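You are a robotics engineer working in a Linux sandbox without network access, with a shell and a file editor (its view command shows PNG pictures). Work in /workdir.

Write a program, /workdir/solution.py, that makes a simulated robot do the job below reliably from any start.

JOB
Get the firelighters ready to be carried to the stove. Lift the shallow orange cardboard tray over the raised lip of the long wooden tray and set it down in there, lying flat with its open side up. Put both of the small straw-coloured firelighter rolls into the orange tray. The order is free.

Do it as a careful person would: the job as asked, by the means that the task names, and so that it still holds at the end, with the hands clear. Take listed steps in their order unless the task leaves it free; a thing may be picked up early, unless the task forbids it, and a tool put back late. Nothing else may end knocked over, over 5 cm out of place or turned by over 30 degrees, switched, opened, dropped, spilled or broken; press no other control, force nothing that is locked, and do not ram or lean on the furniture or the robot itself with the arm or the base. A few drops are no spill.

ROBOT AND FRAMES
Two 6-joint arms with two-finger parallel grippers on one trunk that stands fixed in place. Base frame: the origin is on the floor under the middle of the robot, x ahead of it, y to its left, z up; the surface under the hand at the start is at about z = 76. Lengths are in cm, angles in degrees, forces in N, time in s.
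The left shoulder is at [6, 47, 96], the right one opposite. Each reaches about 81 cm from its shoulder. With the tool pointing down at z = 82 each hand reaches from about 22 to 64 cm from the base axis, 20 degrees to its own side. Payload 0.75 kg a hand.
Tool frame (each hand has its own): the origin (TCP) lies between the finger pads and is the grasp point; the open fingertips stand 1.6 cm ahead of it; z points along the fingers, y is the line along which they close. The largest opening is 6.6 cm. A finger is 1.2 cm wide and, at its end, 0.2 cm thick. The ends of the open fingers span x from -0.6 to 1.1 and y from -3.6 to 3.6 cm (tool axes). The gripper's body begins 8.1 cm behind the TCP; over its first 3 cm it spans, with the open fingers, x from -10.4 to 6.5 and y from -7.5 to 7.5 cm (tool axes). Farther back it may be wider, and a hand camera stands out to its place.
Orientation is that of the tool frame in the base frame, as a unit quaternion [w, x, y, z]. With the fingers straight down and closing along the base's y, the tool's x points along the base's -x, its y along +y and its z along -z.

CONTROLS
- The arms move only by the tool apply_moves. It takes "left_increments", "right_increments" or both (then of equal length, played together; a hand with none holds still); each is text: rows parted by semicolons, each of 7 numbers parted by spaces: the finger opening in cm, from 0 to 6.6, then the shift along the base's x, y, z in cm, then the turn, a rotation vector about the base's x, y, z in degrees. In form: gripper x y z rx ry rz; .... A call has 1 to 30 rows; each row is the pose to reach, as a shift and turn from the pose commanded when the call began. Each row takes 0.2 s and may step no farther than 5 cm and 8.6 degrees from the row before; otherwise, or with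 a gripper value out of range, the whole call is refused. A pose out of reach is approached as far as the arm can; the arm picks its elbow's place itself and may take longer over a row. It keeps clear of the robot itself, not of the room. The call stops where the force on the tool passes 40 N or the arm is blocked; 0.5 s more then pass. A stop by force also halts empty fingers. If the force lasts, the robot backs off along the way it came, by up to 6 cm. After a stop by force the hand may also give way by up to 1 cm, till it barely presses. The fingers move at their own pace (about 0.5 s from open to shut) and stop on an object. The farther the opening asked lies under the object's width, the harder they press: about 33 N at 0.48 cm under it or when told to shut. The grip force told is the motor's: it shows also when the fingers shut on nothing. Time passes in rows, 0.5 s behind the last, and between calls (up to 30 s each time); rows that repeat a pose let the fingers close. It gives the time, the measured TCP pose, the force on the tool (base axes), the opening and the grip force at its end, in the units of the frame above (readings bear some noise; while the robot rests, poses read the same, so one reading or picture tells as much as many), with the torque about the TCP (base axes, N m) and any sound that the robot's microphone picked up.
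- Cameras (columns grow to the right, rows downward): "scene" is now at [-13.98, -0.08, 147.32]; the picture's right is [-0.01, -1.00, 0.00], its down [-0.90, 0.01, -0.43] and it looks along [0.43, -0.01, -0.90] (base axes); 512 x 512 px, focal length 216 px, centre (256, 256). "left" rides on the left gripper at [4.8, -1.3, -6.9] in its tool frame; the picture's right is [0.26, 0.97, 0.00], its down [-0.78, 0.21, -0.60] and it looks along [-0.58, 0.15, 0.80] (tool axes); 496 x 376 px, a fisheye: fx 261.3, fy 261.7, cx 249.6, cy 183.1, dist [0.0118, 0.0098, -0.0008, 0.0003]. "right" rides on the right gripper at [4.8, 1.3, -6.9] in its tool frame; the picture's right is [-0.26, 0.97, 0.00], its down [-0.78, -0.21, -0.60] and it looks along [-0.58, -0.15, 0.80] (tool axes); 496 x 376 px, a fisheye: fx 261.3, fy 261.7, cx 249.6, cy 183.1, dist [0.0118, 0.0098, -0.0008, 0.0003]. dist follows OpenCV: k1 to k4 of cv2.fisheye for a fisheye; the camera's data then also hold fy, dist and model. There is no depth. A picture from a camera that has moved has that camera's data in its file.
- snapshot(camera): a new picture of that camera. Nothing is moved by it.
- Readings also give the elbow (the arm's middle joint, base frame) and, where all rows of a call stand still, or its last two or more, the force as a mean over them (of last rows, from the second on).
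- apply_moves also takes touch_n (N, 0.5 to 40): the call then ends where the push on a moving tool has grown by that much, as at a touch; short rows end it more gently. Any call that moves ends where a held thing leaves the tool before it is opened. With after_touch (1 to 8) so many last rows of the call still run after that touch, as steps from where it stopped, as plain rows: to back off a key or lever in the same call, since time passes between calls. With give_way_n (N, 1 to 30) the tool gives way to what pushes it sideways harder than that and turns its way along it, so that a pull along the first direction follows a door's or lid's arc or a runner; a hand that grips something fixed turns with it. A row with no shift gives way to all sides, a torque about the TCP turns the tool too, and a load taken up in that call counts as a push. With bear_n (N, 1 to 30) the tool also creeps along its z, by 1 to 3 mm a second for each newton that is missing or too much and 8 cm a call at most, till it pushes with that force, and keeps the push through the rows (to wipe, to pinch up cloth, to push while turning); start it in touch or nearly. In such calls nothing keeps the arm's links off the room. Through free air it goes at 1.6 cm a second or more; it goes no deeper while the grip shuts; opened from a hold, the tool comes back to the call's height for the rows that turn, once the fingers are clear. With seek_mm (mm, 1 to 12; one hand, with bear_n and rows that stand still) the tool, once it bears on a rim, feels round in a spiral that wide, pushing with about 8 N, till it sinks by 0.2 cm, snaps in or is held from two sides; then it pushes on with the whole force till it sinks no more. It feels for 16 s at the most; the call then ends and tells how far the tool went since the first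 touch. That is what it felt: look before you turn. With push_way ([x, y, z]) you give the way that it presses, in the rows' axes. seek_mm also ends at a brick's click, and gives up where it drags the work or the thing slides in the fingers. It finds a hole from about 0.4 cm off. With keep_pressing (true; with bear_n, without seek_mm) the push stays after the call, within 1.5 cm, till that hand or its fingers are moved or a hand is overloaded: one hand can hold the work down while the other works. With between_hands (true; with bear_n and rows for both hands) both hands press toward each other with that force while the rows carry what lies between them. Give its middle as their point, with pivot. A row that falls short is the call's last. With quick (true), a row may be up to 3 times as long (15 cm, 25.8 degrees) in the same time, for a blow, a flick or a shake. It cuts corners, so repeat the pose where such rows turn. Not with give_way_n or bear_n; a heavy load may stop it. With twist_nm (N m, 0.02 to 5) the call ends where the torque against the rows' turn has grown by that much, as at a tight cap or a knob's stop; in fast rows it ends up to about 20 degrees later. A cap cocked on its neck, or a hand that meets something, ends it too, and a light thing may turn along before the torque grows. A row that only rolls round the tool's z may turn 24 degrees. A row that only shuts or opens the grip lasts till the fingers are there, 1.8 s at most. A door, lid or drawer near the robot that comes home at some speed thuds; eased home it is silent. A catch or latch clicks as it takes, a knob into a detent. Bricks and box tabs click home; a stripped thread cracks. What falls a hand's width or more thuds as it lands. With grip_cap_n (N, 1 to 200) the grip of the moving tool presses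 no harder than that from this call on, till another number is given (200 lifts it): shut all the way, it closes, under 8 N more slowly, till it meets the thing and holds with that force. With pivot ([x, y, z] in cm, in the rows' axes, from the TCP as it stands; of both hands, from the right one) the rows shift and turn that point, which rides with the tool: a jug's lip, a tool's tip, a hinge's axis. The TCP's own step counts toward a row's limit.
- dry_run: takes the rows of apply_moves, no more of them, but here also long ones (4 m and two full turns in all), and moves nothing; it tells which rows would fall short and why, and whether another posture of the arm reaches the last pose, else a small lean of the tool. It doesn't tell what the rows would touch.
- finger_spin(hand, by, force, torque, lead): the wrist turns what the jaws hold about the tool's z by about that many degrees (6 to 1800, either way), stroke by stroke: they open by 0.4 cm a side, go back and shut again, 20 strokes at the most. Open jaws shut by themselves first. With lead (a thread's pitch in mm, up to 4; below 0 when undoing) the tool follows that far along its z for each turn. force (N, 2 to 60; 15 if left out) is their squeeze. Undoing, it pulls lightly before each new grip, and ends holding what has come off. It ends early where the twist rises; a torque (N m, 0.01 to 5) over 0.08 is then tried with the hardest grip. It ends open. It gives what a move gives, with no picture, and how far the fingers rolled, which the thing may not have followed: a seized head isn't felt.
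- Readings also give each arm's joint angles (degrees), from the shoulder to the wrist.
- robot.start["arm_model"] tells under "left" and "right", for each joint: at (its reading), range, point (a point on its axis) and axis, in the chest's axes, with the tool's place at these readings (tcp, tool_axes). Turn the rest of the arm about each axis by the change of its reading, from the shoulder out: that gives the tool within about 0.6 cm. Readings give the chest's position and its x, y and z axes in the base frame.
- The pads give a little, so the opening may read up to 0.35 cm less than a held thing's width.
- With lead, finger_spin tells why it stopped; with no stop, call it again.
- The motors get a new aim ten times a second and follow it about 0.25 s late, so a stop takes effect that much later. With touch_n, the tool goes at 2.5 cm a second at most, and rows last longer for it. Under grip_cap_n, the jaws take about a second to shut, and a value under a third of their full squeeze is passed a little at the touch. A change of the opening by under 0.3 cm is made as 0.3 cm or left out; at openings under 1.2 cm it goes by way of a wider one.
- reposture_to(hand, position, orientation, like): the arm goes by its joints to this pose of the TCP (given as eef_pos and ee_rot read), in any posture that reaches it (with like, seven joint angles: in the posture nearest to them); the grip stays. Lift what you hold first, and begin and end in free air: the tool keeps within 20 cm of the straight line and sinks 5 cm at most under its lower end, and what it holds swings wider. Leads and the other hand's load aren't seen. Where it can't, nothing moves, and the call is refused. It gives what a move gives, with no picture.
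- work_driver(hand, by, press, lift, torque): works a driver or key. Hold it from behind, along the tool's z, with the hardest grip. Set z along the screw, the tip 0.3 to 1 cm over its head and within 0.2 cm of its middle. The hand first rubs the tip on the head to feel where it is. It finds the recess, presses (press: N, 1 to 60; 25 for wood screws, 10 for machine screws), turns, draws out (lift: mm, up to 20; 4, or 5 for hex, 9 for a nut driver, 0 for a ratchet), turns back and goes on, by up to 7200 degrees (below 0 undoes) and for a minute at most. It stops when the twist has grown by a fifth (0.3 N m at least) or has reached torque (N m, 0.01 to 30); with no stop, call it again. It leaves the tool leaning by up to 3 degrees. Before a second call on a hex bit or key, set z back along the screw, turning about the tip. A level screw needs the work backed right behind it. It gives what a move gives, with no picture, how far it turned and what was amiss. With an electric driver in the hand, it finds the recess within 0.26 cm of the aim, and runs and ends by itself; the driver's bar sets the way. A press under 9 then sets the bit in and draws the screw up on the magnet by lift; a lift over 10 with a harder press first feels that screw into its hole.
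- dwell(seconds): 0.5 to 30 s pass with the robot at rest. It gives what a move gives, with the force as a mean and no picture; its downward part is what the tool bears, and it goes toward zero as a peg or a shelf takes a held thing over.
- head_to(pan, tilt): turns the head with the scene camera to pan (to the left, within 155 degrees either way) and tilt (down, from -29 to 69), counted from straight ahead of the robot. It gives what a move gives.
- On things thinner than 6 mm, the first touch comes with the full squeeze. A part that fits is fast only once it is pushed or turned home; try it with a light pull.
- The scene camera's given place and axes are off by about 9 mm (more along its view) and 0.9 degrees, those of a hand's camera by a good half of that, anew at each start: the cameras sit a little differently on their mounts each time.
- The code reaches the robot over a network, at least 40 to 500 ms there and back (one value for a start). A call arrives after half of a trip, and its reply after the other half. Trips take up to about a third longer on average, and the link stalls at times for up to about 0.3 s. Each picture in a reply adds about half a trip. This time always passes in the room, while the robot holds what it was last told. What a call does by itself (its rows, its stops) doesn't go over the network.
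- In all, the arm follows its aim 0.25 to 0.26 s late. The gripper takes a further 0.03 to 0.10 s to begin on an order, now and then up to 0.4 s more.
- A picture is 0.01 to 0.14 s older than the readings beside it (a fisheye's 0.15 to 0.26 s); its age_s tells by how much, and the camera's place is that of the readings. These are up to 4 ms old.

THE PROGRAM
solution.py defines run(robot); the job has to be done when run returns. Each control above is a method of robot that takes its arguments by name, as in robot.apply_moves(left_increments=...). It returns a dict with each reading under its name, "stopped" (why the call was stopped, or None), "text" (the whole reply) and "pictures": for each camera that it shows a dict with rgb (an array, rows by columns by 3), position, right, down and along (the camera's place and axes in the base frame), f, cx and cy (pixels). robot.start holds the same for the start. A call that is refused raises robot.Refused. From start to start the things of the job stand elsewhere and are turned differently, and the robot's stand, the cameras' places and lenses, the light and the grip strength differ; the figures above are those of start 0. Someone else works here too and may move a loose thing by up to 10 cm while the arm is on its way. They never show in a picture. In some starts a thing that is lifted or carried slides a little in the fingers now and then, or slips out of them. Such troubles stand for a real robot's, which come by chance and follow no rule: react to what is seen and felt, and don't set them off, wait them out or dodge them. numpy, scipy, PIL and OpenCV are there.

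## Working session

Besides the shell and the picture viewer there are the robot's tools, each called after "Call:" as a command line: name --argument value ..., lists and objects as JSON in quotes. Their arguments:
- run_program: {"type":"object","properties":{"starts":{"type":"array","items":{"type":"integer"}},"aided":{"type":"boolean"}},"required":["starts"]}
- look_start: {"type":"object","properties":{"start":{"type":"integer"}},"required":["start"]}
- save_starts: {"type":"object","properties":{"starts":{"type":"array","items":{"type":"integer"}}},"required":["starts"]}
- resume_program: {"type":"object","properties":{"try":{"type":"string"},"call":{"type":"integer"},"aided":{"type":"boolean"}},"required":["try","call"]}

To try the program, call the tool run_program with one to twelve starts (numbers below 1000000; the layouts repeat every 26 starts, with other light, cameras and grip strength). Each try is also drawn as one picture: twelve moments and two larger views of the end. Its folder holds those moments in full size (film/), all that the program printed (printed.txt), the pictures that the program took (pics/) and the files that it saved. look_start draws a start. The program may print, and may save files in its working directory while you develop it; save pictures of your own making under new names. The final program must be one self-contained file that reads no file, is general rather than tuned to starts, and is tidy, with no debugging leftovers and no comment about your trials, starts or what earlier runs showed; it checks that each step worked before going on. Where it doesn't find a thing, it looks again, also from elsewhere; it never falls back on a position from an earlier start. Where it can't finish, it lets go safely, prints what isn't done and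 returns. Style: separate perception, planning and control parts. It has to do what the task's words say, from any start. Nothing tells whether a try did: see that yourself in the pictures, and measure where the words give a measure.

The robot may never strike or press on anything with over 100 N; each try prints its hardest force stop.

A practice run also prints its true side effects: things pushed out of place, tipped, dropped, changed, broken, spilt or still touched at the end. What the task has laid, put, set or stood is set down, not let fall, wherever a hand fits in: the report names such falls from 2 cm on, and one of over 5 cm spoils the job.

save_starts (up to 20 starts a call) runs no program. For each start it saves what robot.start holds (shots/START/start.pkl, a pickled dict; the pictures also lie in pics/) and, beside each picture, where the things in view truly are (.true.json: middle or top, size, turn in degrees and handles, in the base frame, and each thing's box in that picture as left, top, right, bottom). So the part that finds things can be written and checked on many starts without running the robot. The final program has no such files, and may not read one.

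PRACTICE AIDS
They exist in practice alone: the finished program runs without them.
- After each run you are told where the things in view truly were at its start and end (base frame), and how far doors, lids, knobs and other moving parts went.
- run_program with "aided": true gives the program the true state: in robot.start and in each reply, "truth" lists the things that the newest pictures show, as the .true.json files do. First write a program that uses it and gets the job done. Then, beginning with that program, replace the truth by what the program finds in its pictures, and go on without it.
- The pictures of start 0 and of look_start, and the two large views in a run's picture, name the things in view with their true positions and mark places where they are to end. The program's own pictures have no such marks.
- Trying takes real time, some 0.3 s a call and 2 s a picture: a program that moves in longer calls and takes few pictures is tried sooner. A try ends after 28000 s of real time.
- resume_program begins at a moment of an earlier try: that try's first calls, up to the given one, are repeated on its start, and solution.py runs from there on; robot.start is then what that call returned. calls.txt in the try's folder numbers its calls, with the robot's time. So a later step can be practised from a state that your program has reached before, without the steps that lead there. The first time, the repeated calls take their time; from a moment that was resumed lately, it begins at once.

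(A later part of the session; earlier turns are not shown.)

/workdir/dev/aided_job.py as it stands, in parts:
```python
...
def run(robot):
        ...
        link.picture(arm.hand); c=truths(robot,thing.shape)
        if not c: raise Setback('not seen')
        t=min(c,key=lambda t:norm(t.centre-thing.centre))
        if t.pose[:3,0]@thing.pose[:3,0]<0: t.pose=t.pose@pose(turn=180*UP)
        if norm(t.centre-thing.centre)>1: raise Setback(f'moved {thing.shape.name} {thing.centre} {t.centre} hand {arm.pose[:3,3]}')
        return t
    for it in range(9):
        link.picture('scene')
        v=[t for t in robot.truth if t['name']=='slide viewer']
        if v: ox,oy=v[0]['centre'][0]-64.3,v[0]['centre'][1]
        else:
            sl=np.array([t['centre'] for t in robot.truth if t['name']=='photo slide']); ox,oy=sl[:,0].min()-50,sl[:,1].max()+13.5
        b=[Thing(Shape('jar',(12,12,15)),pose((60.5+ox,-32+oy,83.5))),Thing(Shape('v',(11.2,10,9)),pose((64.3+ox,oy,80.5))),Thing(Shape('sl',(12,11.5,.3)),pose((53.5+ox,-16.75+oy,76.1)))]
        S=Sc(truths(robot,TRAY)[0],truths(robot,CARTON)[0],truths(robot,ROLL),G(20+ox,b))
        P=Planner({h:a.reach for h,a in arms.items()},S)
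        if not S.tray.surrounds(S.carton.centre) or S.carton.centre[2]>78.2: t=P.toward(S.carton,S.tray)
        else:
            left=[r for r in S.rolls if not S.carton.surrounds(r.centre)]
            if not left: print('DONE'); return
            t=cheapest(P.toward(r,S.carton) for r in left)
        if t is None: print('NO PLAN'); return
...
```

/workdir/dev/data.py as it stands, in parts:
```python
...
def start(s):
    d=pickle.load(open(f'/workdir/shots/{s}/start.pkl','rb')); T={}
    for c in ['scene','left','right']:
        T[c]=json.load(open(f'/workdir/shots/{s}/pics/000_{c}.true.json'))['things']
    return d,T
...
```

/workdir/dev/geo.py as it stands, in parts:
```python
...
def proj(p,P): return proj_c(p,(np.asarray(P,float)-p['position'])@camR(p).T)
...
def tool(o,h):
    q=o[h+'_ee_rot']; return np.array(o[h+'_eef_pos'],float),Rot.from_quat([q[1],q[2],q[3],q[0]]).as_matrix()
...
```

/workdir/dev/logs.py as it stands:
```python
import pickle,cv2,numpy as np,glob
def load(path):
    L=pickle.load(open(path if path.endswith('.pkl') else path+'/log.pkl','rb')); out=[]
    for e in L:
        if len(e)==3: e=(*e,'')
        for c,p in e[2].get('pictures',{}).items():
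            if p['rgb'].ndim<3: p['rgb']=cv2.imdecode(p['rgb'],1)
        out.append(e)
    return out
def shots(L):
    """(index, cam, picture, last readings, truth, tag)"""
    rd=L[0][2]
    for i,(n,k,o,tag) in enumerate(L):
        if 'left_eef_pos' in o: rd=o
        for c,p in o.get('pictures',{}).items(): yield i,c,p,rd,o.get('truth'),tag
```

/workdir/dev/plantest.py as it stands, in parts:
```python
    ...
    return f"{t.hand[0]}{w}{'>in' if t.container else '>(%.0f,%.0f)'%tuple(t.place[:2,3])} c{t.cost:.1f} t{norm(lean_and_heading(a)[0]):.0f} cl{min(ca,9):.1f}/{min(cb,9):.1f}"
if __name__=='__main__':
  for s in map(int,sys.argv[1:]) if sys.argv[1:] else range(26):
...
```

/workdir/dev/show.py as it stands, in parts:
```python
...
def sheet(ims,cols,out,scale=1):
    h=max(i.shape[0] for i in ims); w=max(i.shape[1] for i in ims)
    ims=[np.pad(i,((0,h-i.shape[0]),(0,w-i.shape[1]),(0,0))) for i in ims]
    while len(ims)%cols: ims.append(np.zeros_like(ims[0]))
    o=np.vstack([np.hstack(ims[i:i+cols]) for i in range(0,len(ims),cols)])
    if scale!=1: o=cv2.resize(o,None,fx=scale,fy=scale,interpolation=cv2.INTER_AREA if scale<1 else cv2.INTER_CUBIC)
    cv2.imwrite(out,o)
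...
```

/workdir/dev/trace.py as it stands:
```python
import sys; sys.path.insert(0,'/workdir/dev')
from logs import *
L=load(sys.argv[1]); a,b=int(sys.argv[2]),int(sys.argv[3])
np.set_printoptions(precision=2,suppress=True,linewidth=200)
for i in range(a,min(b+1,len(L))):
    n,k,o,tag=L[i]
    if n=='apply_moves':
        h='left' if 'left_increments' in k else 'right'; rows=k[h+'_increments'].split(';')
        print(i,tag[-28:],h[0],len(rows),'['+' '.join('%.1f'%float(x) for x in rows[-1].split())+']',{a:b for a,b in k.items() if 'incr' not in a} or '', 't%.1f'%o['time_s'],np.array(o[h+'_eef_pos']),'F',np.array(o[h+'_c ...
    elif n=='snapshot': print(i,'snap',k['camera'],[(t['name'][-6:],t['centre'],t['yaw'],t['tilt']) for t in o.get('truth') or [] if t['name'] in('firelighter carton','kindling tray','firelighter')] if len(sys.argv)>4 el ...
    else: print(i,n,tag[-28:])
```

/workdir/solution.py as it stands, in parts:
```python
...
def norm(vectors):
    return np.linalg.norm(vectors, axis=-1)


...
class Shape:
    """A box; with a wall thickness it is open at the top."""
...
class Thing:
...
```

Call:
run_program --starts '[2,4,5,8,9,10,11,12]' --aided true

```text
start 2: the program ran to its end; ended at 114 s after 102 calls; force stops 0; side effects: none; picture: runs/006_start2/film.png
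truly, at the start (base frame, cm): firelighter carton middle [40.0, -15.2, 77.0], turned -84.0 degrees; kindling tray middle [49.2, 12.3, 78.5], turned 91.0 degrees; firelighter middle [29.7, 2.9, 77.3], turned -152.0 degrees; firelighter middle [36.6, 15.2, 77.3], turned -89.0 degrees; photo slide middle [55.0, -18.5, 76.1], turned -90.0 degrees; photo slide middle [55.0, -25.0, 76.1], turned -89.0 degrees; money jar lid middle [64.9, -37.0, 89.8], turned to -0.0 degrees (shut 0.0, open 110.0); photo slide middle [62.0, -18.5, 76.1], turned -92.0 degrees; photo slide middle [62.0, -25.0, 76.1], turned -87.0 degrees; money jar zero button middle [68.0, -37.0, 90.9], slid to -0.0 (shut 0.0, open 0.2)
truly, at the end (base frame, cm): firelighter carton middle [48.0, 13.0, 77.8], turned -93.0 degrees; kindling tray middle [49.2, 12.3, 78.5], turned 91.0 degrees; firelighter middle [47.9, 15.8, 78.5], turned 174.0 degrees; firelighter middle [48.2, 10.2, 78.5], turned -96.0 degrees; tin of metal polish middle [36.0, -64.0, 77.1], turned -90.0 degrees; coin middle [54.0, -46.0, 76.1], turned -30.0 degrees; coin middle [54.5, -49.6, 76.1], turned -30.0 degrees; lantern crank middle [38.0, 71.0, 79.4], turned to 0.0 degrees (shut 0.0, open 360.0); coin middle [53.5, -53.2, 76.1], turned -30.0 degrees; photo slide middle [55.0, -25.0, 76.1], turned -89.0 degrees; money jar lid middle [64.9, -37.0, 89.8], turned to -0.0 degrees (shut 0.0, open 110.0); battery tester middle [59.0, 35.0, 77.3], turned -90.0 degrees; coin middle [58.0, -46.0, 76.1], turned -30.0 degrees
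truly, parts that move: money jar lid turns from 0 (shut) to 110 (open) degrees: -0 at the start, -0 to -0 on the way, -0 at the end; money jar zero button slides from 0 (shut) to 2 (open) mm: -0 at the start, -0 to -0 on the way, -0 at the end; battery tester button slides from 0 (shut) to 2 (open) mm: -0 at the start, -0 to -0 on the way, -0 at the end; lantern crank turns from 0 (shut) to 360 (open) degrees: 0 at the start, 0 to 0 on the way, 0 at the end; slide viewer switch turns from 0 (shut) to 24 (open) degrees: -0 at the start, -0 to -0 on the way, -0 at the end; lighter trigger slides from 0 (shut) to 4 (open) mm: -0 at the start, -0 to -0 on the way, -0 at the end
DONE

start 4: the program ran to its end; ended at 187 s after 117 calls; force stops 0; side effects: none; picture: runs/006_start4/film.png
truly, at the start (base frame, cm): firelighter carton middle [44.7, -14.3, 77.0], turned 177.0 degrees; kindling tray middle [48.7, 12.5, 78.5], turned -90.0 degrees; firelighter middle [27.9, -9.9, 77.3], turned -176.0 degrees; firelighter middle [35.7, 17.4, 77.3], turned 105.0 degrees; photo slide middle [55.0, -18.5, 76.1], turned -90.0 degrees; photo slide middle [55.0, -25.0, 76.1], turned -89.0 degrees; money jar lid middle [64.9, -37.0, 89.8], turned to -0.0 degrees (shut 0.0, open 110.0); photo slide middle [62.0, -18.5, 76.1], turned -92.0 degrees; photo slide middle [62.0, -25.0, 76.1], turned -87.0 degrees
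truly, at the end (base frame, cm): firelighter carton middle [47.6, 17.1, 77.8], turned -103.0 degrees; kindling tray middle [47.8, 17.1, 78.5], turned -100.0 degrees; firelighter middle [47.4, 14.6, 78.5], turned 164.0 degrees; firelighter middle [48.2, 19.5, 78.5], turned -15.0 degrees; tin of metal polish middle [36.0, -64.0, 77.1], turned -90.0 degrees; coin middle [54.0, -46.0, 76.1], turned -30.0 degrees; battery tester button middle [57.0, 33.4, 78.4], slid to -0.0 (shut 0.0, open 0.2); coin middle [54.6, -49.6, 76.1], turned -30.0 degrees; coin middle [53.6, -53.2, 76.1], turned -30.0 degrees; lantern crank middle [38.0, 71.1, 79.4], turned to 0.0 degrees (shut 0.0, open 360.0); photo slide middle [55.0, -25.0, 76.1], turned -89.0 degrees; money jar lid middle [64.9, -37.0, 89.8], turned to -0.0 degrees (shut 0.0, open 110.0); battery tester middle [59.1, 35.3, 77.3], turned -92.0 degrees; coin middle [58.1, -46.0, 76.1], turned -30.0 degrees
truly, parts that move: money jar lid turns from 0 (shut) to 110 (open) degrees: -0 at the start, -0 to -0 on the way, -0 at the end; battery tester button slides from 0 (shut) to 2 (open) mm: -0 at the start, -0 to -0 on the way, -0 at the end; lantern crank turns from 0 (shut) to 360 (open) degrees: 0 at the start, 0 to 0 on the way, 0 at the end; money jar zero button slides from 0 (shut) to 2 (open) mm: -0 at the start, -0 to -0 on the way, -0 at the end; slide viewer switch turns from 0 (shut) to 24 (open) degrees: -0 at the start, -0 to -0 on the way, -0 at the end; lighter trigger slides from 0 (shut) to 4 (open) mm: -0 at the start, -0 to -0 on the way, -0 at the end; nutcracker lever turns from 0 (shut) to 61 (open) degrees: -0 at the start, -0 to -0 on the way, -0 at the end
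SETBACK 40 empty 0.0
DONE

start 5: the program ran to its end; ended at 93 s after 79 calls; force stops 0; side effects: none; picture: runs/006_start5/film.png
truly, at the start (base frame, cm): firelighter carton middle [38.9, -7.5, 77.0], turned -172.0 degrees; kindling tray middle [50.3, 17.9, 78.5], turned -4.0 degrees; firelighter middle [25.0, -2.4, 77.3], turned -135.0 degrees; firelighter middle [27.2, 7.8, 77.3], turned 3.0 degrees; photo slide middle [50.0, -20.0, 76.1], turned -89.0 degrees; photo slide middle [50.0, -13.5, 76.1], turned -90.0 degrees; money jar lid middle [59.9, -32.0, 89.8], turned to -0.0 degrees (shut 0.0, open 110.0); money jar zero button middle [63.0, -32.0, 90.9], slid to -0.0 (shut 0.0, open 0.2); photo slide middle [57.0, -20.0, 76.1], turned -87.0 degrees; photo slide middle [57.0, -13.5, 76.1], turned -92.0 degrees; counting money jar middle [60.5, -32.0, 83.0], turned -90.0 degrees; coin middle [49.0, -41.0, 76.1], turned -30.0 degrees; coin middle [53.0, -41.0, 76.1], turned -30.0 degrees; coin middle [49.5, -44.6, 76.1], turned -30.0 degrees; slide viewer middle [64.3, 0.0, 80.2], turned 90.0 degrees; coin middle [57.1, -41.0, 76.1], turned -30.0 degrees
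truly, at the end (base frame, cm): firelighter carton middle [50.3, 18.6, 77.8], turned -178.0 degrees; kindling tray middle [50.3, 17.9, 78.5], turned -4.0 degrees; firelighter middle [52.3, 19.1, 78.5], turned -79.0 degrees; firelighter middle [47.9, 17.5, 78.5], turned -80.0 degrees; tin of metal polish middle [31.0, -59.0, 77.1], turned -90.0 degrees; coin middle [49.0, -41.0, 76.1], turned -30.0 degrees; coin middle [49.5, -44.6, 76.1], turned -30.0 degrees; coin middle [48.5, -48.2, 76.1], turned -30.0 degrees; money jar lid middle [59.9, -32.0, 89.8], turned to -0.0 degrees (shut 0.0, open 110.0); battery tester middle [54.0, 40.0, 77.3], turned -90.0 degrees; coin middle [53.0, -41.0, 76.1], turned -30.0 degrees; coin middle [53.8, -44.6, 76.1], turned -30.0 degrees; coin middle [52.9, -48.2, 76.1], turned -30.0 degrees; money jar zero button middle [63.0, -32.0, 90.9], slid to -0.0 (shut 0.0, open 0.2); photo slide middle [50.0, -20.0, 76.1], turned -89.0 degrees; counting money jar middle [60.5, -32.0, 83.0], turned -90.0 degrees
truly, parts that move: money jar lid turns from 0 (shut) to 110 (open) degrees: -0 at the start, -0 to -0 on the way, -0 at the end; money jar zero button slides from 0 (shut) to 2 (open) mm: -0 at the start, -0 to -0 on the way, -0 at the end; battery tester button slides from 0 (shut) to 2 (open) mm: -0 at the start, -0 to -0 on the way, -0 at the end; music box lid turns from 0 (shut) to 95 (open) degrees: -0 at the start, -0 to -0 on the way, -0 at the end; slide viewer switch turns from 0 (shut) to 24 (open) degrees: -0 at the start, -0 to -0 on the way, -0 at the end
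DONE

start 8: the program ran to its end; ended at 137 s after 104 calls; force stops 0; side effects: none; picture: runs/006_start8/film.png
truly, at the start (base frame, cm): firelighter carton middle [40.9, -12.9, 77.0], turned -79.0 degrees; kindling tray middle [53.4, 17.8, 78.5], turned -169.0 degrees; firelighter middle [26.5, -5.3, 77.3], turned -172.0 degrees; firelighter middle [30.0, 6.1, 77.3], turned 166.0 degrees; photo slide middle [50.0, -13.5, 76.1], turned -90.0 degrees; photo slide middle [50.0, -20.0, 76.1], turned -89.0 degrees; money jar lid middle [59.9, -32.0, 89.8], turned to -0.0 degrees (shut 0.0, open 110.0); money jar zero button middle [63.0, -32.0, 90.9], slid to -0.0 (shut 0.0, open 0.2); photo slide middle [57.0, -13.5, 76.1], turned -92.0 degrees; photo slide middle [57.0, -20.0, 76.1], turned -87.0 degrees; slide viewer switch middle [66.9, 2.5, 84.9], turned to -0.0 degrees (shut 0.0, open 24.0); counting money jar middle [60.5, -32.0, 83.0], turned -90.0 degrees; slide viewer middle [64.3, 0.0, 80.2], turned 90.0 degrees; rechargeable battery middle [61.0, 32.0, 76.7], turned 180.0 degrees; battery tester middle [54.0, 40.0, 77.3], turned -90.0 degrees; coin middle [49.0, -41.0, 76.1], turned -30.0 degrees
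truly, at the end (base frame, cm): firelighter carton middle [53.3, 18.1, 77.8], turned 11.0 degrees; kindling tray middle [53.4, 17.8, 78.5], turned -169.0 degrees; firelighter middle [56.2, 19.2, 78.5], turned -79.0 degrees; firelighter middle [51.0, 18.3, 78.5], turned 101.0 degrees; tin of metal polish middle [31.0, -59.0, 77.1], turned -90.0 degrees; coin middle [49.0, -41.0, 76.1], turned -30.0 degrees; coin middle [49.5, -44.6, 76.1], turned -30.0 degrees; coin middle [48.5, -48.2, 76.1], turned -30.0 degrees; money jar lid middle [59.9, -32.0, 89.8], turned to -0.0 degrees (shut 0.0, open 110.0); battery tester middle [54.0, 40.0, 77.3], turned -90.0 degrees; coin middle [53.0, -41.0, 76.1], turned -30.0 degrees; coin middle [53.8, -44.6, 76.1], turned -30.0 degrees; coin middle [52.9, -48.2, 76.1], turned -30.0 degrees; money jar zero button middle [63.0, -32.0, 90.9], slid to -0.0 (shut 0.0, open 0.2); photo slide middle [50.0, -20.0, 76.1], turned -89.0 degrees; counting money jar middle [60.5, -32.0, 83.0], turned -90.0 degrees
truly, parts that move: money jar lid turns from 0 (shut) to 110 (open) degrees: -0 at the start, -0 to -0 on the way, -0 at the end; money jar zero button slides from 0 (shut) to 2 (open) mm: -0 at the start, -0 to -0 on the way, -0 at the end; slide viewer switch turns from 0 (shut) to 24 (open) degrees: -0 at the start, -0 to -0 on the way, -0 at the end; music box lid turns from 0 (shut) to 95 (open) degrees: -0 at the start, -0 to -0 on the way, -0 at the end; battery tester button slides from 0 (shut) to 2 (open) mm: -0 at the start, -0 to -0 on the way, -0 at the end
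DONE

start 9: the program ran to its end; ended at 179 s after 154 calls; force stops 0; side effects: none; picture: runs/006_start9/film.png
truly, at the start (base frame, cm): firelighter carton middle [50.5, -15.6, 77.0], turned -80.0 degrees; kindling tray middle [44.4, 15.8, 78.5], turned 89.0 degrees; firelighter middle [31.1, -11.4, 77.3], turned -142.0 degrees; firelighter middle [31.1, 5.4, 77.3], turned -54.0 degrees; photo slide middle [55.0, -28.5, 76.1], turned -90.0 degrees; photo slide middle [55.0, -35.0, 76.1], turned -89.0 degrees; photo slide middle [62.0, -28.5, 76.1], turned -92.0 degrees; battery tester button middle [57.0, 23.0, 78.4], slid to -0.0 (shut 0.0, open 0.2); photo slide middle [62.0, -35.0, 76.1], turned -87.0 degrees; slide viewer switch middle [71.9, -12.5, 84.9], turned to -0.0 degrees (shut 0.0, open 24.0); slide viewer middle [69.3, -15.0, 80.2], turned 90.0 degrees; battery tester middle [59.0, 25.0, 77.3], turned -90.0 degrees; money jar lid middle [64.9, -47.0, 89.8], turned to -0.0 degrees (shut 0.0, open 110.0); rechargeable battery middle [66.0, 17.0, 76.7], turned 180.0 degrees; counting money jar middle [65.5, -47.0, 83.0], turned -90.0 degrees
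truly, at the end (base frame, cm): firelighter carton middle [41.9, 15.9, 77.8], turned 85.0 degrees; kindling tray middle [43.2, 16.8, 78.5], turned 86.0 degrees; firelighter middle [40.4, 12.2, 78.5], turned -3.0 degrees; firelighter middle [41.5, 17.5, 78.5], turned -6.0 degrees; lantern crank middle [38.0, 61.0, 79.4], turned to 0.0 degrees (shut 0.0, open 360.0); wind-up lantern middle [38.0, 68.0, 86.9], turned -90.0 degrees; photo slide middle [55.0, -35.0, 76.1], turned -89.0 degrees; photo slide middle [55.0, -28.5, 76.1], turned -90.0 degrees; nutcracker lever middle [60.0, 56.3, 92.8], turned to -0.0 degrees (shut 0.0, open 61.0); battery tester button middle [57.0, 23.0, 78.4], slid to -0.0 (shut 0.0, open 0.2); money jar lid middle [64.9, -47.0, 89.8], turned to -0.0 degrees (shut 0.0, open 110.0); coin middle [54.0, -56.0, 76.1], turned -30.0 degrees; battery tester middle [59.0, 25.0, 77.3], turned -90.0 degrees
truly, parts that move: battery tester button slides from 0 (shut) to 2 (open) mm: -0 at the start, -0 to -0 on the way, -0 at the end; slide viewer switch turns from 0 (shut) to 24 (open) degrees: -0 at the start, -0 to -0 on the way, -0 at the end; money jar lid turns from 0 (shut) to 110 (open) degrees: -0 at the start, -0 to -0 on the way, -0 at the end; lantern crank turns from 0 (shut) to 360 (open) degrees: 0 at the start, 0 to 0 on the way, 0 at the end; lantern switch turns from 0 (shut) to 24 (open) degrees: -0 at the start, -0 to -0 on the way, -0 at the end; nutcracker lever turns from 0 (shut) to 61 (open) degrees: -0 at the start, -0 to -0 on the way, -0 at the end; money jar zero button slides from 0 (shut) to 2 (open) mm: -0 at the start, -0 to -0 on the way, -0 at the end; lighter trigger slides from 0 (shut) to 4 (open) mm: -0 at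 the start, -0 to -0 on the way, -0 at the end
SETBACK 13 moved orange tray [ 50.5 -15.6 3.8
SETBACK 78 lost 0.0
DONE

start 10: the program crashed; ended at 7 s after 6 calls; force stops 0; side effects: none; picture: runs/006_start10/film.png
truly, at the start (base frame, cm): firelighter carton middle [39.5, -8.3, 77.0], turned -30.0 degrees; kindling tray middle [49.5, 21.5, 78.5], turned 87.0 degrees; firelighter middle [35.6, 10.1, 77.3], turned 142.0 degrees; firelighter middle [28.5, 16.1, 77.3], turned -115.0 degrees; photo slide middle [55.0, -8.5, 76.1], turned -90.0 degrees; photo slide middle [55.0, -15.0, 76.1], turned -89.0 degrees; money jar lid middle [64.9, -27.0, 89.8], turned to -0.0 degrees (shut 0.0, open 110.0); photo slide middle [62.0, -8.5, 76.1], turned -92.0 degrees; photo slide middle [62.0, -15.0, 76.1], turned -87.0 degrees; money jar zero button middle [68.0, -27.0, 90.9], slid to -0.0 (shut 0.0, open 0.2); counting money jar middle [65.5, -27.0, 83.0], turned -90.0 degrees; coin middle [54.0, -36.0, 76.1], turned -30.0 degrees; slide viewer switch middle [71.9, 7.5, 84.9], turned to -0.0 degrees (shut 0.0, open 24.0); coin middle [58.0, -36.0, 76.1], turned -30.0 degrees; battery tester middle [59.0, 45.0, 77.3], turned -90.0 degrees; slide viewer middle [69.3, 5.0, 80.2], turned 90.0 degrees
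truly, at the end (base frame, cm): firelighter carton middle [39.5, -8.3, 77.0], turned -30.0 degrees; kindling tray middle [49.5, 21.5, 78.5], turned 87.0 degrees; firelighter middle [35.6, 10.1, 77.3], turned 142.0 degrees; firelighter middle [28.5, 16.1, 77.3], turned -115.0 degrees; tin of metal polish middle [36.0, -54.0, 77.1], turned -90.0 degrees; coin middle [53.5, -43.2, 76.1], turned -30.0 degrees; coin middle [54.0, -36.0, 76.1], turned -30.0 degrees; felt polishing block middle [37.0, -67.0, 78.9], turned -90.0 degrees; coin middle [54.5, -39.6, 76.1], turned -30.0 degrees; battery tester button middle [57.0, 43.0, 78.4], slid to -0.0 (shut 0.0, open 0.2); coin middle [58.0, -36.0, 76.1], turned -30.0 degrees; coin middle [57.9, -43.2, 76.1], turned -30.0 degrees; music box lid middle [57.9, -58.0, 83.5], turned to -0.0 degrees (shut 0.0, open 95.0); coin middle [58.8, -39.6, 76.1], turned -30.0 degrees; money jar lid middle [64.9, -27.0, 89.8], turned to -0.0 degrees (shut 0.0, open 110.0); battery tester middle [59.0, 45.0, 77.3], turned -90.0 degrees
truly, parts that move: money jar lid turns from 0 (shut) to 110 (open) degrees: -0 at the start, -0 to -0 on the way, -0 at the end; money jar zero button slides from 0 (shut) to 2 (open) mm: -0 at the start, -0 to -0 on the way, -0 at the end; slide viewer switch turns from 0 (shut) to 24 (open) degrees: -0 at the start, -0 to -0 on the way, -0 at the end; music box lid turns from 0 (shut) to 95 (open) degrees: -0 at the start, -0 to -0 on the way, -0 at the end; battery tester button slides from 0 (shut) to 2 (open) mm: -0 at the start, -0 to -0 on the way, -0 at the end
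Traceback (most recent call last):
  File "solution.py", line 600, in run
    try: _run(p)
         ~~~~^^^
  File "solution.py", line 546, in run
    sl=np.array([t['centre'] for t in robot.truth if t['name']=='photo slide']); ox,oy=sl[:,0].min()-50,sl[:,1].max()+13.5
                                                                                       ~~^^^^^
IndexError: too many indices for array: array is 1-dimensional, but 2 were indexed

start 11: the program crashed; ended at 8 s after 6 calls; force stops 0; side effects: none; picture: runs/006_start11/film.png
truly, at the start (base frame, cm): firelighter carton middle [51.2, -17.3, 77.0], turned -89.0 degrees; kindling tray middle [49.6, 20.9, 78.5], turned 20.0 degrees; firelighter middle [37.2, -10.2, 77.3], turned 61.0 degrees; firelighter middle [40.6, 3.4, 77.3], turned -136.0 degrees; photo slide middle [60.0, -13.5, 76.1], turned -90.0 degrees; photo slide middle [60.0, -20.0, 76.1], turned -89.0 degrees; battery tester button middle [62.0, 38.0, 78.4], slid to -0.0 (shut 0.0, open 0.2)
truly, at the end (base frame, cm): firelighter carton middle [51.2, -17.3, 77.0], turned -89.0 degrees; kindling tray middle [49.6, 20.9, 78.5], turned 20.0 degrees; firelighter middle [37.2, -10.2, 77.3], turned 61.0 degrees; firelighter middle [40.6, 3.4, 77.3], turned -136.0 degrees; tin of metal polish middle [41.0, -59.0, 77.1], turned -90.0 degrees; coin middle [59.0, -41.0, 76.1], turned -30.0 degrees; coin middle [58.6, -48.2, 76.1], turned -30.0 degrees; coin middle [59.6, -44.6, 76.1], turned -30.0 degrees
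truly, parts that move: battery tester button slides from 0 (shut) to 2 (open) mm: -0 at the start, -0 to -0 on the way, -0 at the end
Traceback (most recent call last):
  File "solution.py", line 600, in run
    try: _run(p)
         ~~~~^^^
  File "solution.py", line 546, in run
    sl=np.array([t['centre'] for t in robot.truth if t['name']=='photo slide']); ox,oy=sl[:,0].min()-50,sl[:,1].max()+13.5
                                                                                       ~~^^^^^
IndexError: too many indices for array: array is 1-dimensional, but 2 were indexed

start 12: the program crashed; ended at 8 s after 6 calls; force stops 0; side effects: none; picture: runs/006_start12/film.png
truly, at the start (base frame, cm): firelighter carton middle [45.4, -7.0, 77.0], turned 169.0 degrees; kindling tray middle [53.0, 19.0, 78.5], turned 90.0 degrees; firelighter middle [40.3, 4.5, 77.3], turned -76.0 degrees; firelighter middle [37.5, 14.6, 77.3], turned 2.0 degrees; photo slide middle [60.0, -13.5, 76.1], turned -90.0 degrees; photo slide middle [60.0, -20.0, 76.1], turned -89.0 degrees; photo slide middle [67.0, -13.5, 76.1], turned -92.0 degrees; photo slide middle [67.0, -20.0, 76.1], turned -87.0 degrees; money jar lid middle [69.9, -32.0, 89.8], turned to -0.0 degrees (shut 0.0, open 110.0); coin middle [59.0, -41.0, 76.1], turned -30.0 degrees; money jar zero button middle [73.0, -32.0, 90.9], slid to -0.0 (shut 0.0, open 0.2); counting money jar middle [70.5, -32.0, 83.0], turned -90.0 degrees; coin middle [63.0, -41.0, 76.1], turned -30.0 degrees; coin middle [59.5, -44.6, 76.1], turned -30.0 degrees; slide viewer middle [74.3, 0.0, 80.2], turned 90.0 degrees; coin middle [63.8, -44.6, 76.1], turned -30.0 degrees
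truly, at the end (base frame, cm): firelighter carton middle [45.4, -7.0, 77.0], turned 169.0 degrees; kindling tray middle [53.0, 19.0, 78.5], turned 90.0 degrees; firelighter middle [40.3, 4.5, 77.3], turned -76.0 degrees; firelighter middle [37.5, 14.6, 77.3], turned 2.0 degrees; tin of metal polish middle [41.0, -59.0, 77.1], turned -90.0 degrees; coin middle [59.0, -41.0, 76.1], turned -30.0 degrees
truly, parts that move: money jar lid turns from 0 (shut) to 110 (open) degrees: -0 at the start, -0 to -0 on the way, -0 at the end; money jar zero button slides from 0 (shut) to 2 (open) mm: -0 at the start, -0 to -0 on the way, -0 at the end
Traceback (most recent call last):
  File "solution.py", line 600, in run
    try: _run(p)
         ~~~~^^^
  File "solution.py", line 546, in run
    sl=np.array([t['centre'] for t in robot.truth if t['name']=='photo slide']); ox,oy=sl[:,0].min()-50,sl[:,1].max()+13.5
                                                                                       ~~^^^^^
IndexError: too many indices for array: array is 1-dimensional, but 2 were indexed
```

```bash
cd /workdir && cat > dev/events.py <<'E'
"""in-hand motion and outside moves, from truth in a log"""
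import sys; sys.path.insert(0,'/workdir/dev')
from logs import *; from geo import tool
np.set_printoptions(precision=1,suppress=True,linewidth=200)
for r in sys.argv[1:]:
    L=load(r); print('==',r); prev={}; rel=None
    for i,c,p,rd,T,tag in shots(L):
        if not T: continue
        held=[h for h in('left','right') if rd[h+'_grip_force']>3]
        cur=[(t['name'][-6:],np.array(t['centre']),t['yaw'],t['tilt']) for t in T if t['name'] in('firelighter carton','kindling tray','firelighter')]
        hi=None
        if held:
            P,R=tool(rd,held[0]); k=[x for x in cur if x[0]!='g tray' and x[0]==('carton' if rd[held[0]+'_finger_gap']<1.2 else 'ighter')]
            if k:
                hi=min(k,key=lambda x:np.linalg.norm(x[1]-P)); q=(hi[1]-P)@R; ry=(hi[2]-np.degrees(np.arctan2(R[1,0],R[0,0]))+45)%90-45
                new=np.array([*q,ry/10,hi[3]/10])
                if (rel is not None and np.abs(new-rel).max()>.7) or hi[3]>7 and (rel is None or abs(hi[3]/10-rel[4])>.2): print('  ',i,'inhand',hi[0],'was',rel,'now',new,'gap',rd[held[0]+'_finger_gap'],'z',round(P[2],1),'at',hi[1])
                rel=new
        else: rel=None
        for x in cur:
            old=prev.get(x[0],[])
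            if old and x is not hi and (x[0]!='ighter' or len(old)==2):
                o=min(old,key=lambda o:np.linalg.norm(o[1]-x[1]))
                if np.linalg.norm(o[1]-x[1])>.8 or abs(o[3]-x[3])>4: print('  ',i,'moved',x[0],o[1:],'->',x[1:],'hands',np.array(rd['left_eef_pos']),np.array(rd['right_eef_pos']))
        for n in set(x[0] for x in cur):
            k=[x for x in cur if x[0]==n]
            if n=='ighter' and len(k)==1 and len(prev.get(n,[]))==2: k=k+[max(prev[n],key=lambda o:np.linalg.norm(o[1]-k[0][1]))]
            prev[n]=k
E
python dev/events.py runs/006_start{2,4,5,8,9}
python - <<'E'
p='/workdir/dev/aided_job.py'; s=open(p).read()
a=s.index("        v=[t for t in robot.truth if t['name']=='slide viewer']"); b=s.index("        b=[Thing(Shape('jar'")
s=s[:a]+"""        KN={'slide viewer':(64.3,0),'tin of metal polish':(31,-59),'battery tester':(54,40),'counting money jar':(60.5,-32),'money jar lid':(59.9,-32),'battery tester button':(52,38)}
        ox,oy=[np.array(t['centre'][:2])-KN[t['name']] for t in robot.start['truth']+robot.truth if t['name'] in KN][0]
"""+s[b:]
open(p,'w').write(s)
E
cat src/1* src/3* src/4* dev/aided_job.py dev/logtail.py > solution.py
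```

```text
== runs/006_start2
   89 inhand ighter was None now [ 0.1  0.5  0.8 -0.3  0.8] gap 2.32 z 85.9 at [36.4 15.7 85.2]
   100 moved ighter (array([48.5,  9.7, 78.6]), -95.0, 9) -> (array([48.2, 10.2, 78.5]), -96.0, 0) hands [47.8 10.  87.9] [ 24.  -37.9 102.7]
== runs/006_start4
   19 moved g tray (array([48.7, 12.5, 78.5]), -90.0, 0) -> (array([47.8, 17.1, 78.5]), -100.0, 0) hands [ 23.9  38.2 103.5] [29.4  1.2 84.9]
   22 inhand carton was [ 0.2 -4.4  1.3  0.2  0.2] now [ 0.2 -4.4  0.4  0.2  0.9] gap 0.4 z 81.9 at [33.9  1.5 81.3]
   25 inhand carton was [ 0.2 -4.4  0.4  0.2  0.9] now [ 0.2 -3.9 -1.   0.3  3. ] gap 0.82 z 78.7 at [33.8  1.7 79.7]
   28 moved carton (array([33.8,  1.7, 79.7]), -87.0, 30) -> (array([33.8,  1.7, 79.4]), -89.0, 35) hands [ 23.9  38.2 103.6] [29.7  1.4 88. ]
   42 moved carton (array([33.8,  1.7, 79.4]), -89.0, 35) -> (array([33.2,  2. , 77. ]), -91.0, 0) hands [33.6  8.8 88.7] [ 24.  -38.1 102.4]
   82 inhand ighter was [ 0.1 -0.1  0.6 -0.2  0.6] now [ 0.1  0.   0.7 -0.3  0.8] gap 2.32 z 86.3 at [46.6 15.3 85.6]
   91 moved ighter (array([47.6, 14.6, 78.6]), 164.0, 8) -> (array([47.4, 14.6, 78.5]), 164.0, 0) hands [47.4 15.  88.4] [ 23.9 -38.1 102.5]
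   104 inhand ighter was None now [ 1.2 -0.1  1.  -0.1  0.9] gap 2.32 z 86.3 at [35.3 18.  85.4]
   109 inhand ighter was [ 1.1  0.1  1.1 -0.1  0.7] now [ 1.2  0.1  1.2 -0.1  0.9] gap 2.32 z 82.9 at [48.2 19.6 81.8]
   115 moved ighter (array([48.4, 19.6, 78.6]), -15.0, 7) -> (array([48.2, 19.5, 78.5]), -15.0, 0) hands [49.3 19.6 88.5] [ 23.9 -38.1 102.5]
== runs/006_start5
   44 inhand ighter was [ 0.  -0.6  0.5  0.6  0.1] now [-0.8 -0.1  0.5  0.7  0.2] gap 2.32 z 87.3 at [47.3 17.6 86.8]
   66 inhand ighter was None now [0.  0.1 0.8 0.4 1.1] gap 2.32 z 85.2 at [24.7 -2.  84.4]
   77 moved ighter (array([52.7, 19.1, 78.7]), -80.0, 8) -> (array([52.3, 19.1, 78.5]), -79.0, 0) hands [52.6 19.  88.2] [ 24.  -38.  103.5]
== runs/006_start8
   44 inhand carton was [ 0.1  6.2  1.4 -0.   0.5] now [0.3 7.  1.4 0.  0.7] gap 0.23 z 85.8 at [53.  18.  84.1]
   53 moved carton (array([53.7, 17.9, 78.7]), 11.0, 2) -> (array([53.7, 17.9, 77.8]), 11.0, 0) hands [46.6 16.4 88.5] [ 24.  -37.8 102.8]
   68 inhand ighter was [ 0.3  0.9  0.8 -0.1  0.2] now [ 0.9  0.1  0.7 -0.   0.5] gap 2.33 z 87.0 at [51.  18.1 86.3]
   93 inhand ighter was [ 0.3 -0.8  0.5  0.1  0.5] now [0.4 0.1 0.7 0.1 0.6] gap 2.33 z 87.4 at [56.2 18.9 86.7]
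   102 moved ighter (array([56.6, 18.9, 78.6]), -79.0, 7) -> (array([56.2, 19.2, 78.5]), -79.0, 0) hands [56.3 18.7 88. ] [ 24.  -37.9 103. ]
== runs/006_start9
   11 moved carton (array([ 50.5, -15.6,  77. ]), -80.0, 0) -> (array([ 53.5, -10.6,  77. ]), -80.0, 0) hands [ 24.1  38.  103.5] [ 46.2 -16.4  81.7]
   15 moved carton (array([ 53.7, -10.3,  77. ]), -80.0, 0) -> (array([55.6, -7.3, 77. ]), -79.0, 0) hands [ 24.1  38.  103.5] [ 45.9 -16.9  88.5]
   31 inhand carton was [-0.5  7.5  2.   0.1  0.4] now [-0.6  7.1  2.7  0.1  0.6] gap 0.23 z 83.6 at [42.5 -7.8 81.3]
   31 moved g tray (array([44.4, 15.8, 78.5]), 89.0, 0) -> (array([43.2, 16.8, 78.5]), 86.0, 0) hands [ 24.   38.  103.6] [ 48.6 -11.7  83.5]
   55 inhand carton was [-0.9  6.9  1.   0.1  0.1] now [0.  6.  1.1 0.1 0.1] gap 0.23 z 86.1 at [41.9 16.3 85.1]
   93 inhand ighter was None now [-1.  -0.8  0.8  0.1  0.8] gap 2.32 z 86.0 at [29.7  5.3 85.1]
   104 moved ighter (array([41.6, 17.4, 78.6]), -4.0, 6) -> (array([41.6, 17.5, 78.5]), -5.0, 0) hands [40.8 18.5 89. ] [ 23.9 -37.7 102.8]
   143 inhand ighter was [0.3 0.  0.6 0.  0.7] now [ 1.4 -0.8  0.7  0.1  0.7] gap 2.32 z 86.0 at [40.1 12.3 85.2]
   152 moved ighter (array([40.4, 12.1, 78.6]), -3.0, 7) -> (array([40.4, 12.2, 78.5]), -3.0, 0) hands [41.7 13.1 88.7] [ 23.9 -37.7 102.8]
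```

```bash
cd /workdir && python dev/trace.py runs/006_start9 70 82 t | cut -c1-220; python dev/trace.py runs/006_start4 15 21 t | cut -c1-180; cat > /tmp/a.py <<'E'
import sys; sys.path.insert(0,'dev')
from logs import *; from show import *
ims=[]
for r,ids in (('runs/006_start4',(17,19,22,25,28,33,36,38)),('runs/006_start9',(12,72,75,77,80))):
    S=list(shots(load(r)))
    for i,c,p,rd,t,tag in S:
        if i in ids and c!='scene': ims.append(lab(p['rgb'],f"{r[-6:]} {i}"))
sheet(ims,4,'v/a.png',0.7)
E
python /tmp/a.py
```

```text
70 come_down l 4 [4.2 -0.4 0.1 -4.5 0.3 -1.0 -0.2]  t81.5 [30.32  5.99 81.8 ] F [ 2.4 -2.4  5.9] gap 4.23 0.1 
71 snap scene [('carton', [42.0, 16.0, 77.8], 86.0, 0), ('g tray', [43.2, 16.8, 78.5], 86.0, 0), ('ighter', [31.1, -11.4, 77.3], -142.0, 0), ('ighter', [31.1, 5.4, 77.3], -54.0, 0)]
72 snap left [('carton', [42.0, 16.0, 77.8], 86.0, 0), ('g tray', [43.2, 16.8, 78.5], 86.0, 0), ('ighter', [31.1, -11.4, 77.3], -142.0, 0), ('ighter', [31.1, 5.4, 77.3], -54.0, 0)]
73 settle/come_down l 8 [4.2 0.0 0.0 -3.3 0.2 0.2 -0.4] {'touch_n': 24.0} t84.0 [30.37  5.83 79.65] F [-1.2 -0.3 20.6] gap 4.29 1.6 
74 snap left [('carton', [42.0, 16.0, 77.8], 86.0, 0), ('g tray', [43.2, 16.8, 78.5], 86.0, 0), ('ighter', [31.1, -11.4, 77.3], -142.0, 0), ('ighter', [31.3, 5.2, 77.2], -54.0, 1)]
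75 grip l 1 [0.0 0.0 0.0 0.0 0.0 0.0 0.0] {'grip_cap_n': 10.0} t89.6 [31.12  6.09 79.8 ] F [ 3.3  3.9 18.8] gap 2.2 8.0 
76 rise l 6 [0.0 0.0 0.0 9.7 -0.0 -0.0 -0.0]  t91.4 [30.04  6.62 85.99] F [ 1.2 -0.3 -8.4] gap 0.0 11.2 
77 snap left [('carton', [42.0, 16.0, 77.8], 86.0, 0), ('g tray', [43.2, 16.8, 78.5], 86.0, 0), ('ighter', [31.1, -11.4, 77.3], -142.0, 0), ('ighter', [30.7, 5.4, 77.3], -56.0, 0)]
78 grip l 1 [3.6 0.0 0.0 0.0 0.0 0.0 0.0]  t93.3 [30.02  6.63 86.04] F [-2.1  4.5 -1. ] gap 3.6 0.0 
79 rise l 4 [3.6 0.0 0.0 3.0 -0.0 -0.0 0.0]  t94.6 [30.08  6.55 88.93] F [ 0.4  1.  -8.6] gap 3.6 0.1 
80 snap left [('carton', [42.0, 16.0, 77.8], 86.0, 0), ('g tray', [43.2, 16.8, 78.5], 86.0, 0), ('ighter', [31.1, -11.4, 77.3], -142.0, 0), ('ighter', [30.7, 5.4, 77.3], -56.0, 0)]
81  l 12 [6.6 -6.4 32.2 10.7 -4.5 10.1 54.7]  t97.7 [ 24.27  37.92 101.73] F [10.5 -6.4  3.3] gap 6.61 0.1 
82 snap scene [('carton', [42.0, 16.0, 77.8], 86.0, 0), ('g tray', [43.2, 16.8, 78.5], 86.0, 0), ('ighter', [31.1, -11.4, 77.3], -142.0, 0), ('ighter', [30.7, 5.4, 77.3], -56.0, 0)]
15 grip r 1 [0.0 0.0 0.0 0.0 0.0 0.0 0.0] {'grip_cap_n': 14.0} t24.8 [45.11 -9.91 78.27] F [-4.1 -2.2  4.9] gap 0.22 14.6 
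16 rise r 5 [0.0 0.0 0.0 7.0 -0.0 -0.0 0.0]  t26.7 [ 44.64 -10.44  82.76] F [-0.7  0.2 -9.2] gap 0.22 14.7 
17 snap right [('carton', [44.4, -14.9, 81.6], 179.0, 2), ('g tray', [48.7, 12.5, 78.5], -90.0, 0), ('ighter', [27.9, -9.9, 77.3], -176.0, 0), ('ighter', [35.7, 17.4, 77.3], 105.0,
18  r 14 [0.0 -15.8 11.5 0.0 0.7 0.2 92.9]  t31.0 [29.43  1.22 84.86] F [ -9.8 -20.3  -1.5] gap 0.22 14.0 
19 snap right [('carton', [33.8, 1.0, 83.5], -88.0, 2), ('g tray', [47.8, 17.1, 78.5], -100.0, 0), ('ighter', [27.9, -9.9, 77.3], -176.0, 0), ('ighter', [35.7, 17.4, 77.3], 105.0, 
20 snap scene [('carton', [33.8, 1.0, 83.5], -88.0, 2), ('g tray', [47.8, 17.1, 78.5], -100.0, 0), ('ighter', [27.9, -9.9, 77.3], -176.0, 0), ('ighter', [35.7, 17.4, 77.3], 105.0, 
21 come_down r 4 [0.0 0.2 0.1 -3.6 -0.4 0.5 0.4]  t34.4 [29.55  1.64 81.86] F [-3.2 -5.   5.9] gap 0.4 14.8 
```

View /workdir/v/a.png

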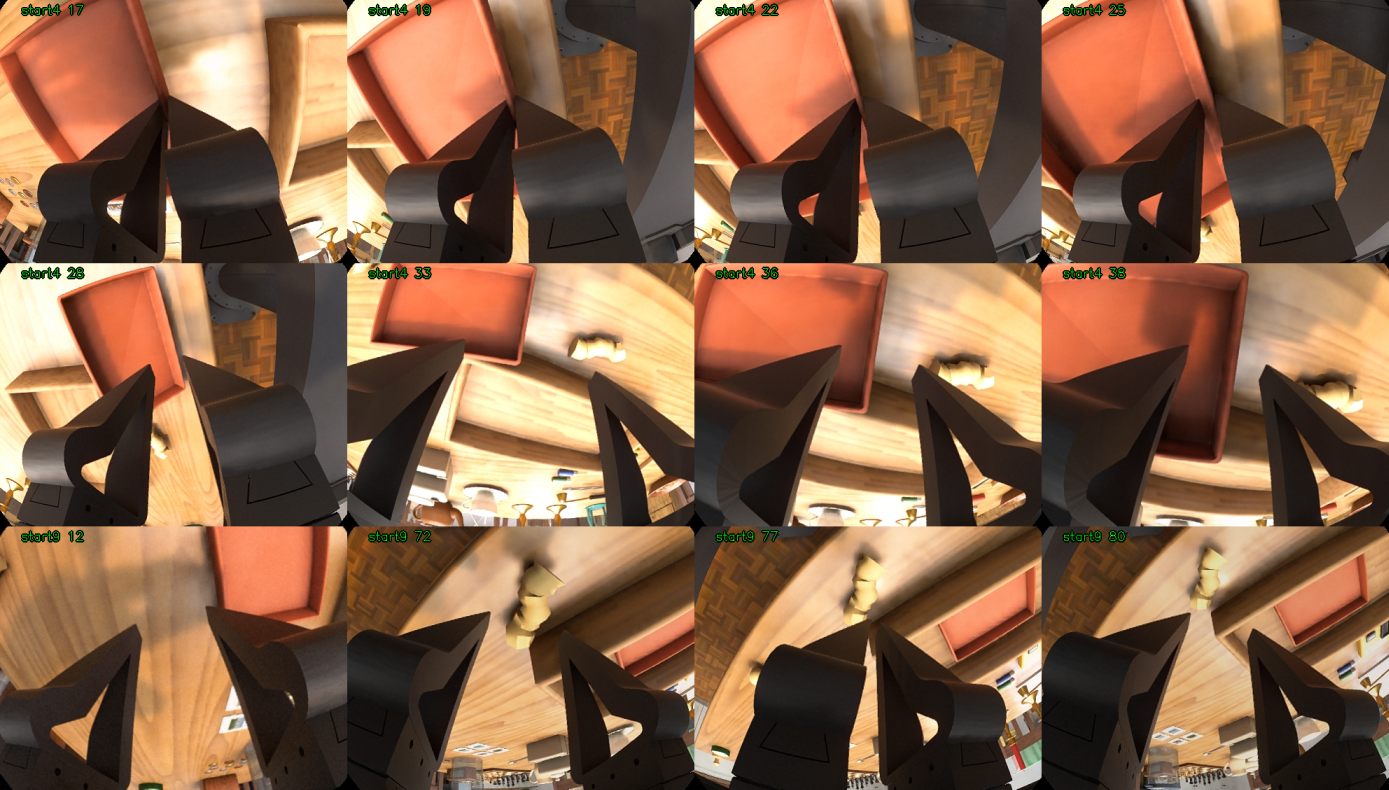

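```bash
cd /workdir && cat > dev/sets.py <<'E'
"""pictures with truth: lists of dict(id, cam, pic, rd, T)"""
import sys,os,pickle,glob; sys.path.insert(0,'/workdir/dev')
from logs import *; from data import start
JOB=('firelighter carton','kindling tray','firelighter')
def build(runs):
    out=[]
    for s in range(40):
        d,T=start(s)
        for c in T: out.append(dict(id=f's{s}',cam=c,pic=d['pictures'][c],rd=d,T=T[c],tag='start',run=f's{s}',i=0))
    for r in runs:
        if not os.path.exists(r+'/log.pkl'): continue
        for i,c,p,rd,T,tag in shots(load(r)):
            if T and i>0: out.append(dict(id=f"{r.split('/')[-1].replace('_start','-')}:{i}",cam=c,pic=p,rd={k:v for k,v in rd.items() if k not in('pictures','truth','text')},T=T,tag=tag,run=r,i=i))
    return out
def get(): return pickle.load(open('/tmp/sets.pkl','rb'))
def parked(e): return e['cam']=='scene' and e['tag']!='start' and e['rd']['left_eef_pos'][1]>35 and e['rd']['right_eef_pos'][1]<-35
if __name__=='__main__':
    o=build(sys.argv[1:]); pickle.dump(o,open('/tmp/sets.pkl','wb')); print(len(o),sum(map(parked,o)))
E
python dev/sets.py runs/005* runs/006*; cat > /tmp/a.py <<'E'
import sys; sys.path.insert(0,'dev')
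from sets import *; from show import *; from geo import *
D=get(); seen=set(); ims=[]
for e in [e for e in D if parked(e)]+[e for e in D if e['tag']=='start' and e['cam']=='scene'][13:]:
    if e['run'] in seen: continue
    seen.add(e['run']); t=[t for t in e['T'] if t['name']=='kindling tray']
    if not t: continue
    u,v=proj(e['pic'],t[0]['centre']).astype(int)
    ims.append(cv2.resize(np.ascontiguousarray(e['pic']['rgb'][v-45:v+45,u-65:u+65,::-1]),None,fx=2,fy=2,interpolation=cv2.INTER_CUBIC))
sheet(ims[:36],6,'v/a.png')
E
python /tmp/a.py
```

```text
567 52
```

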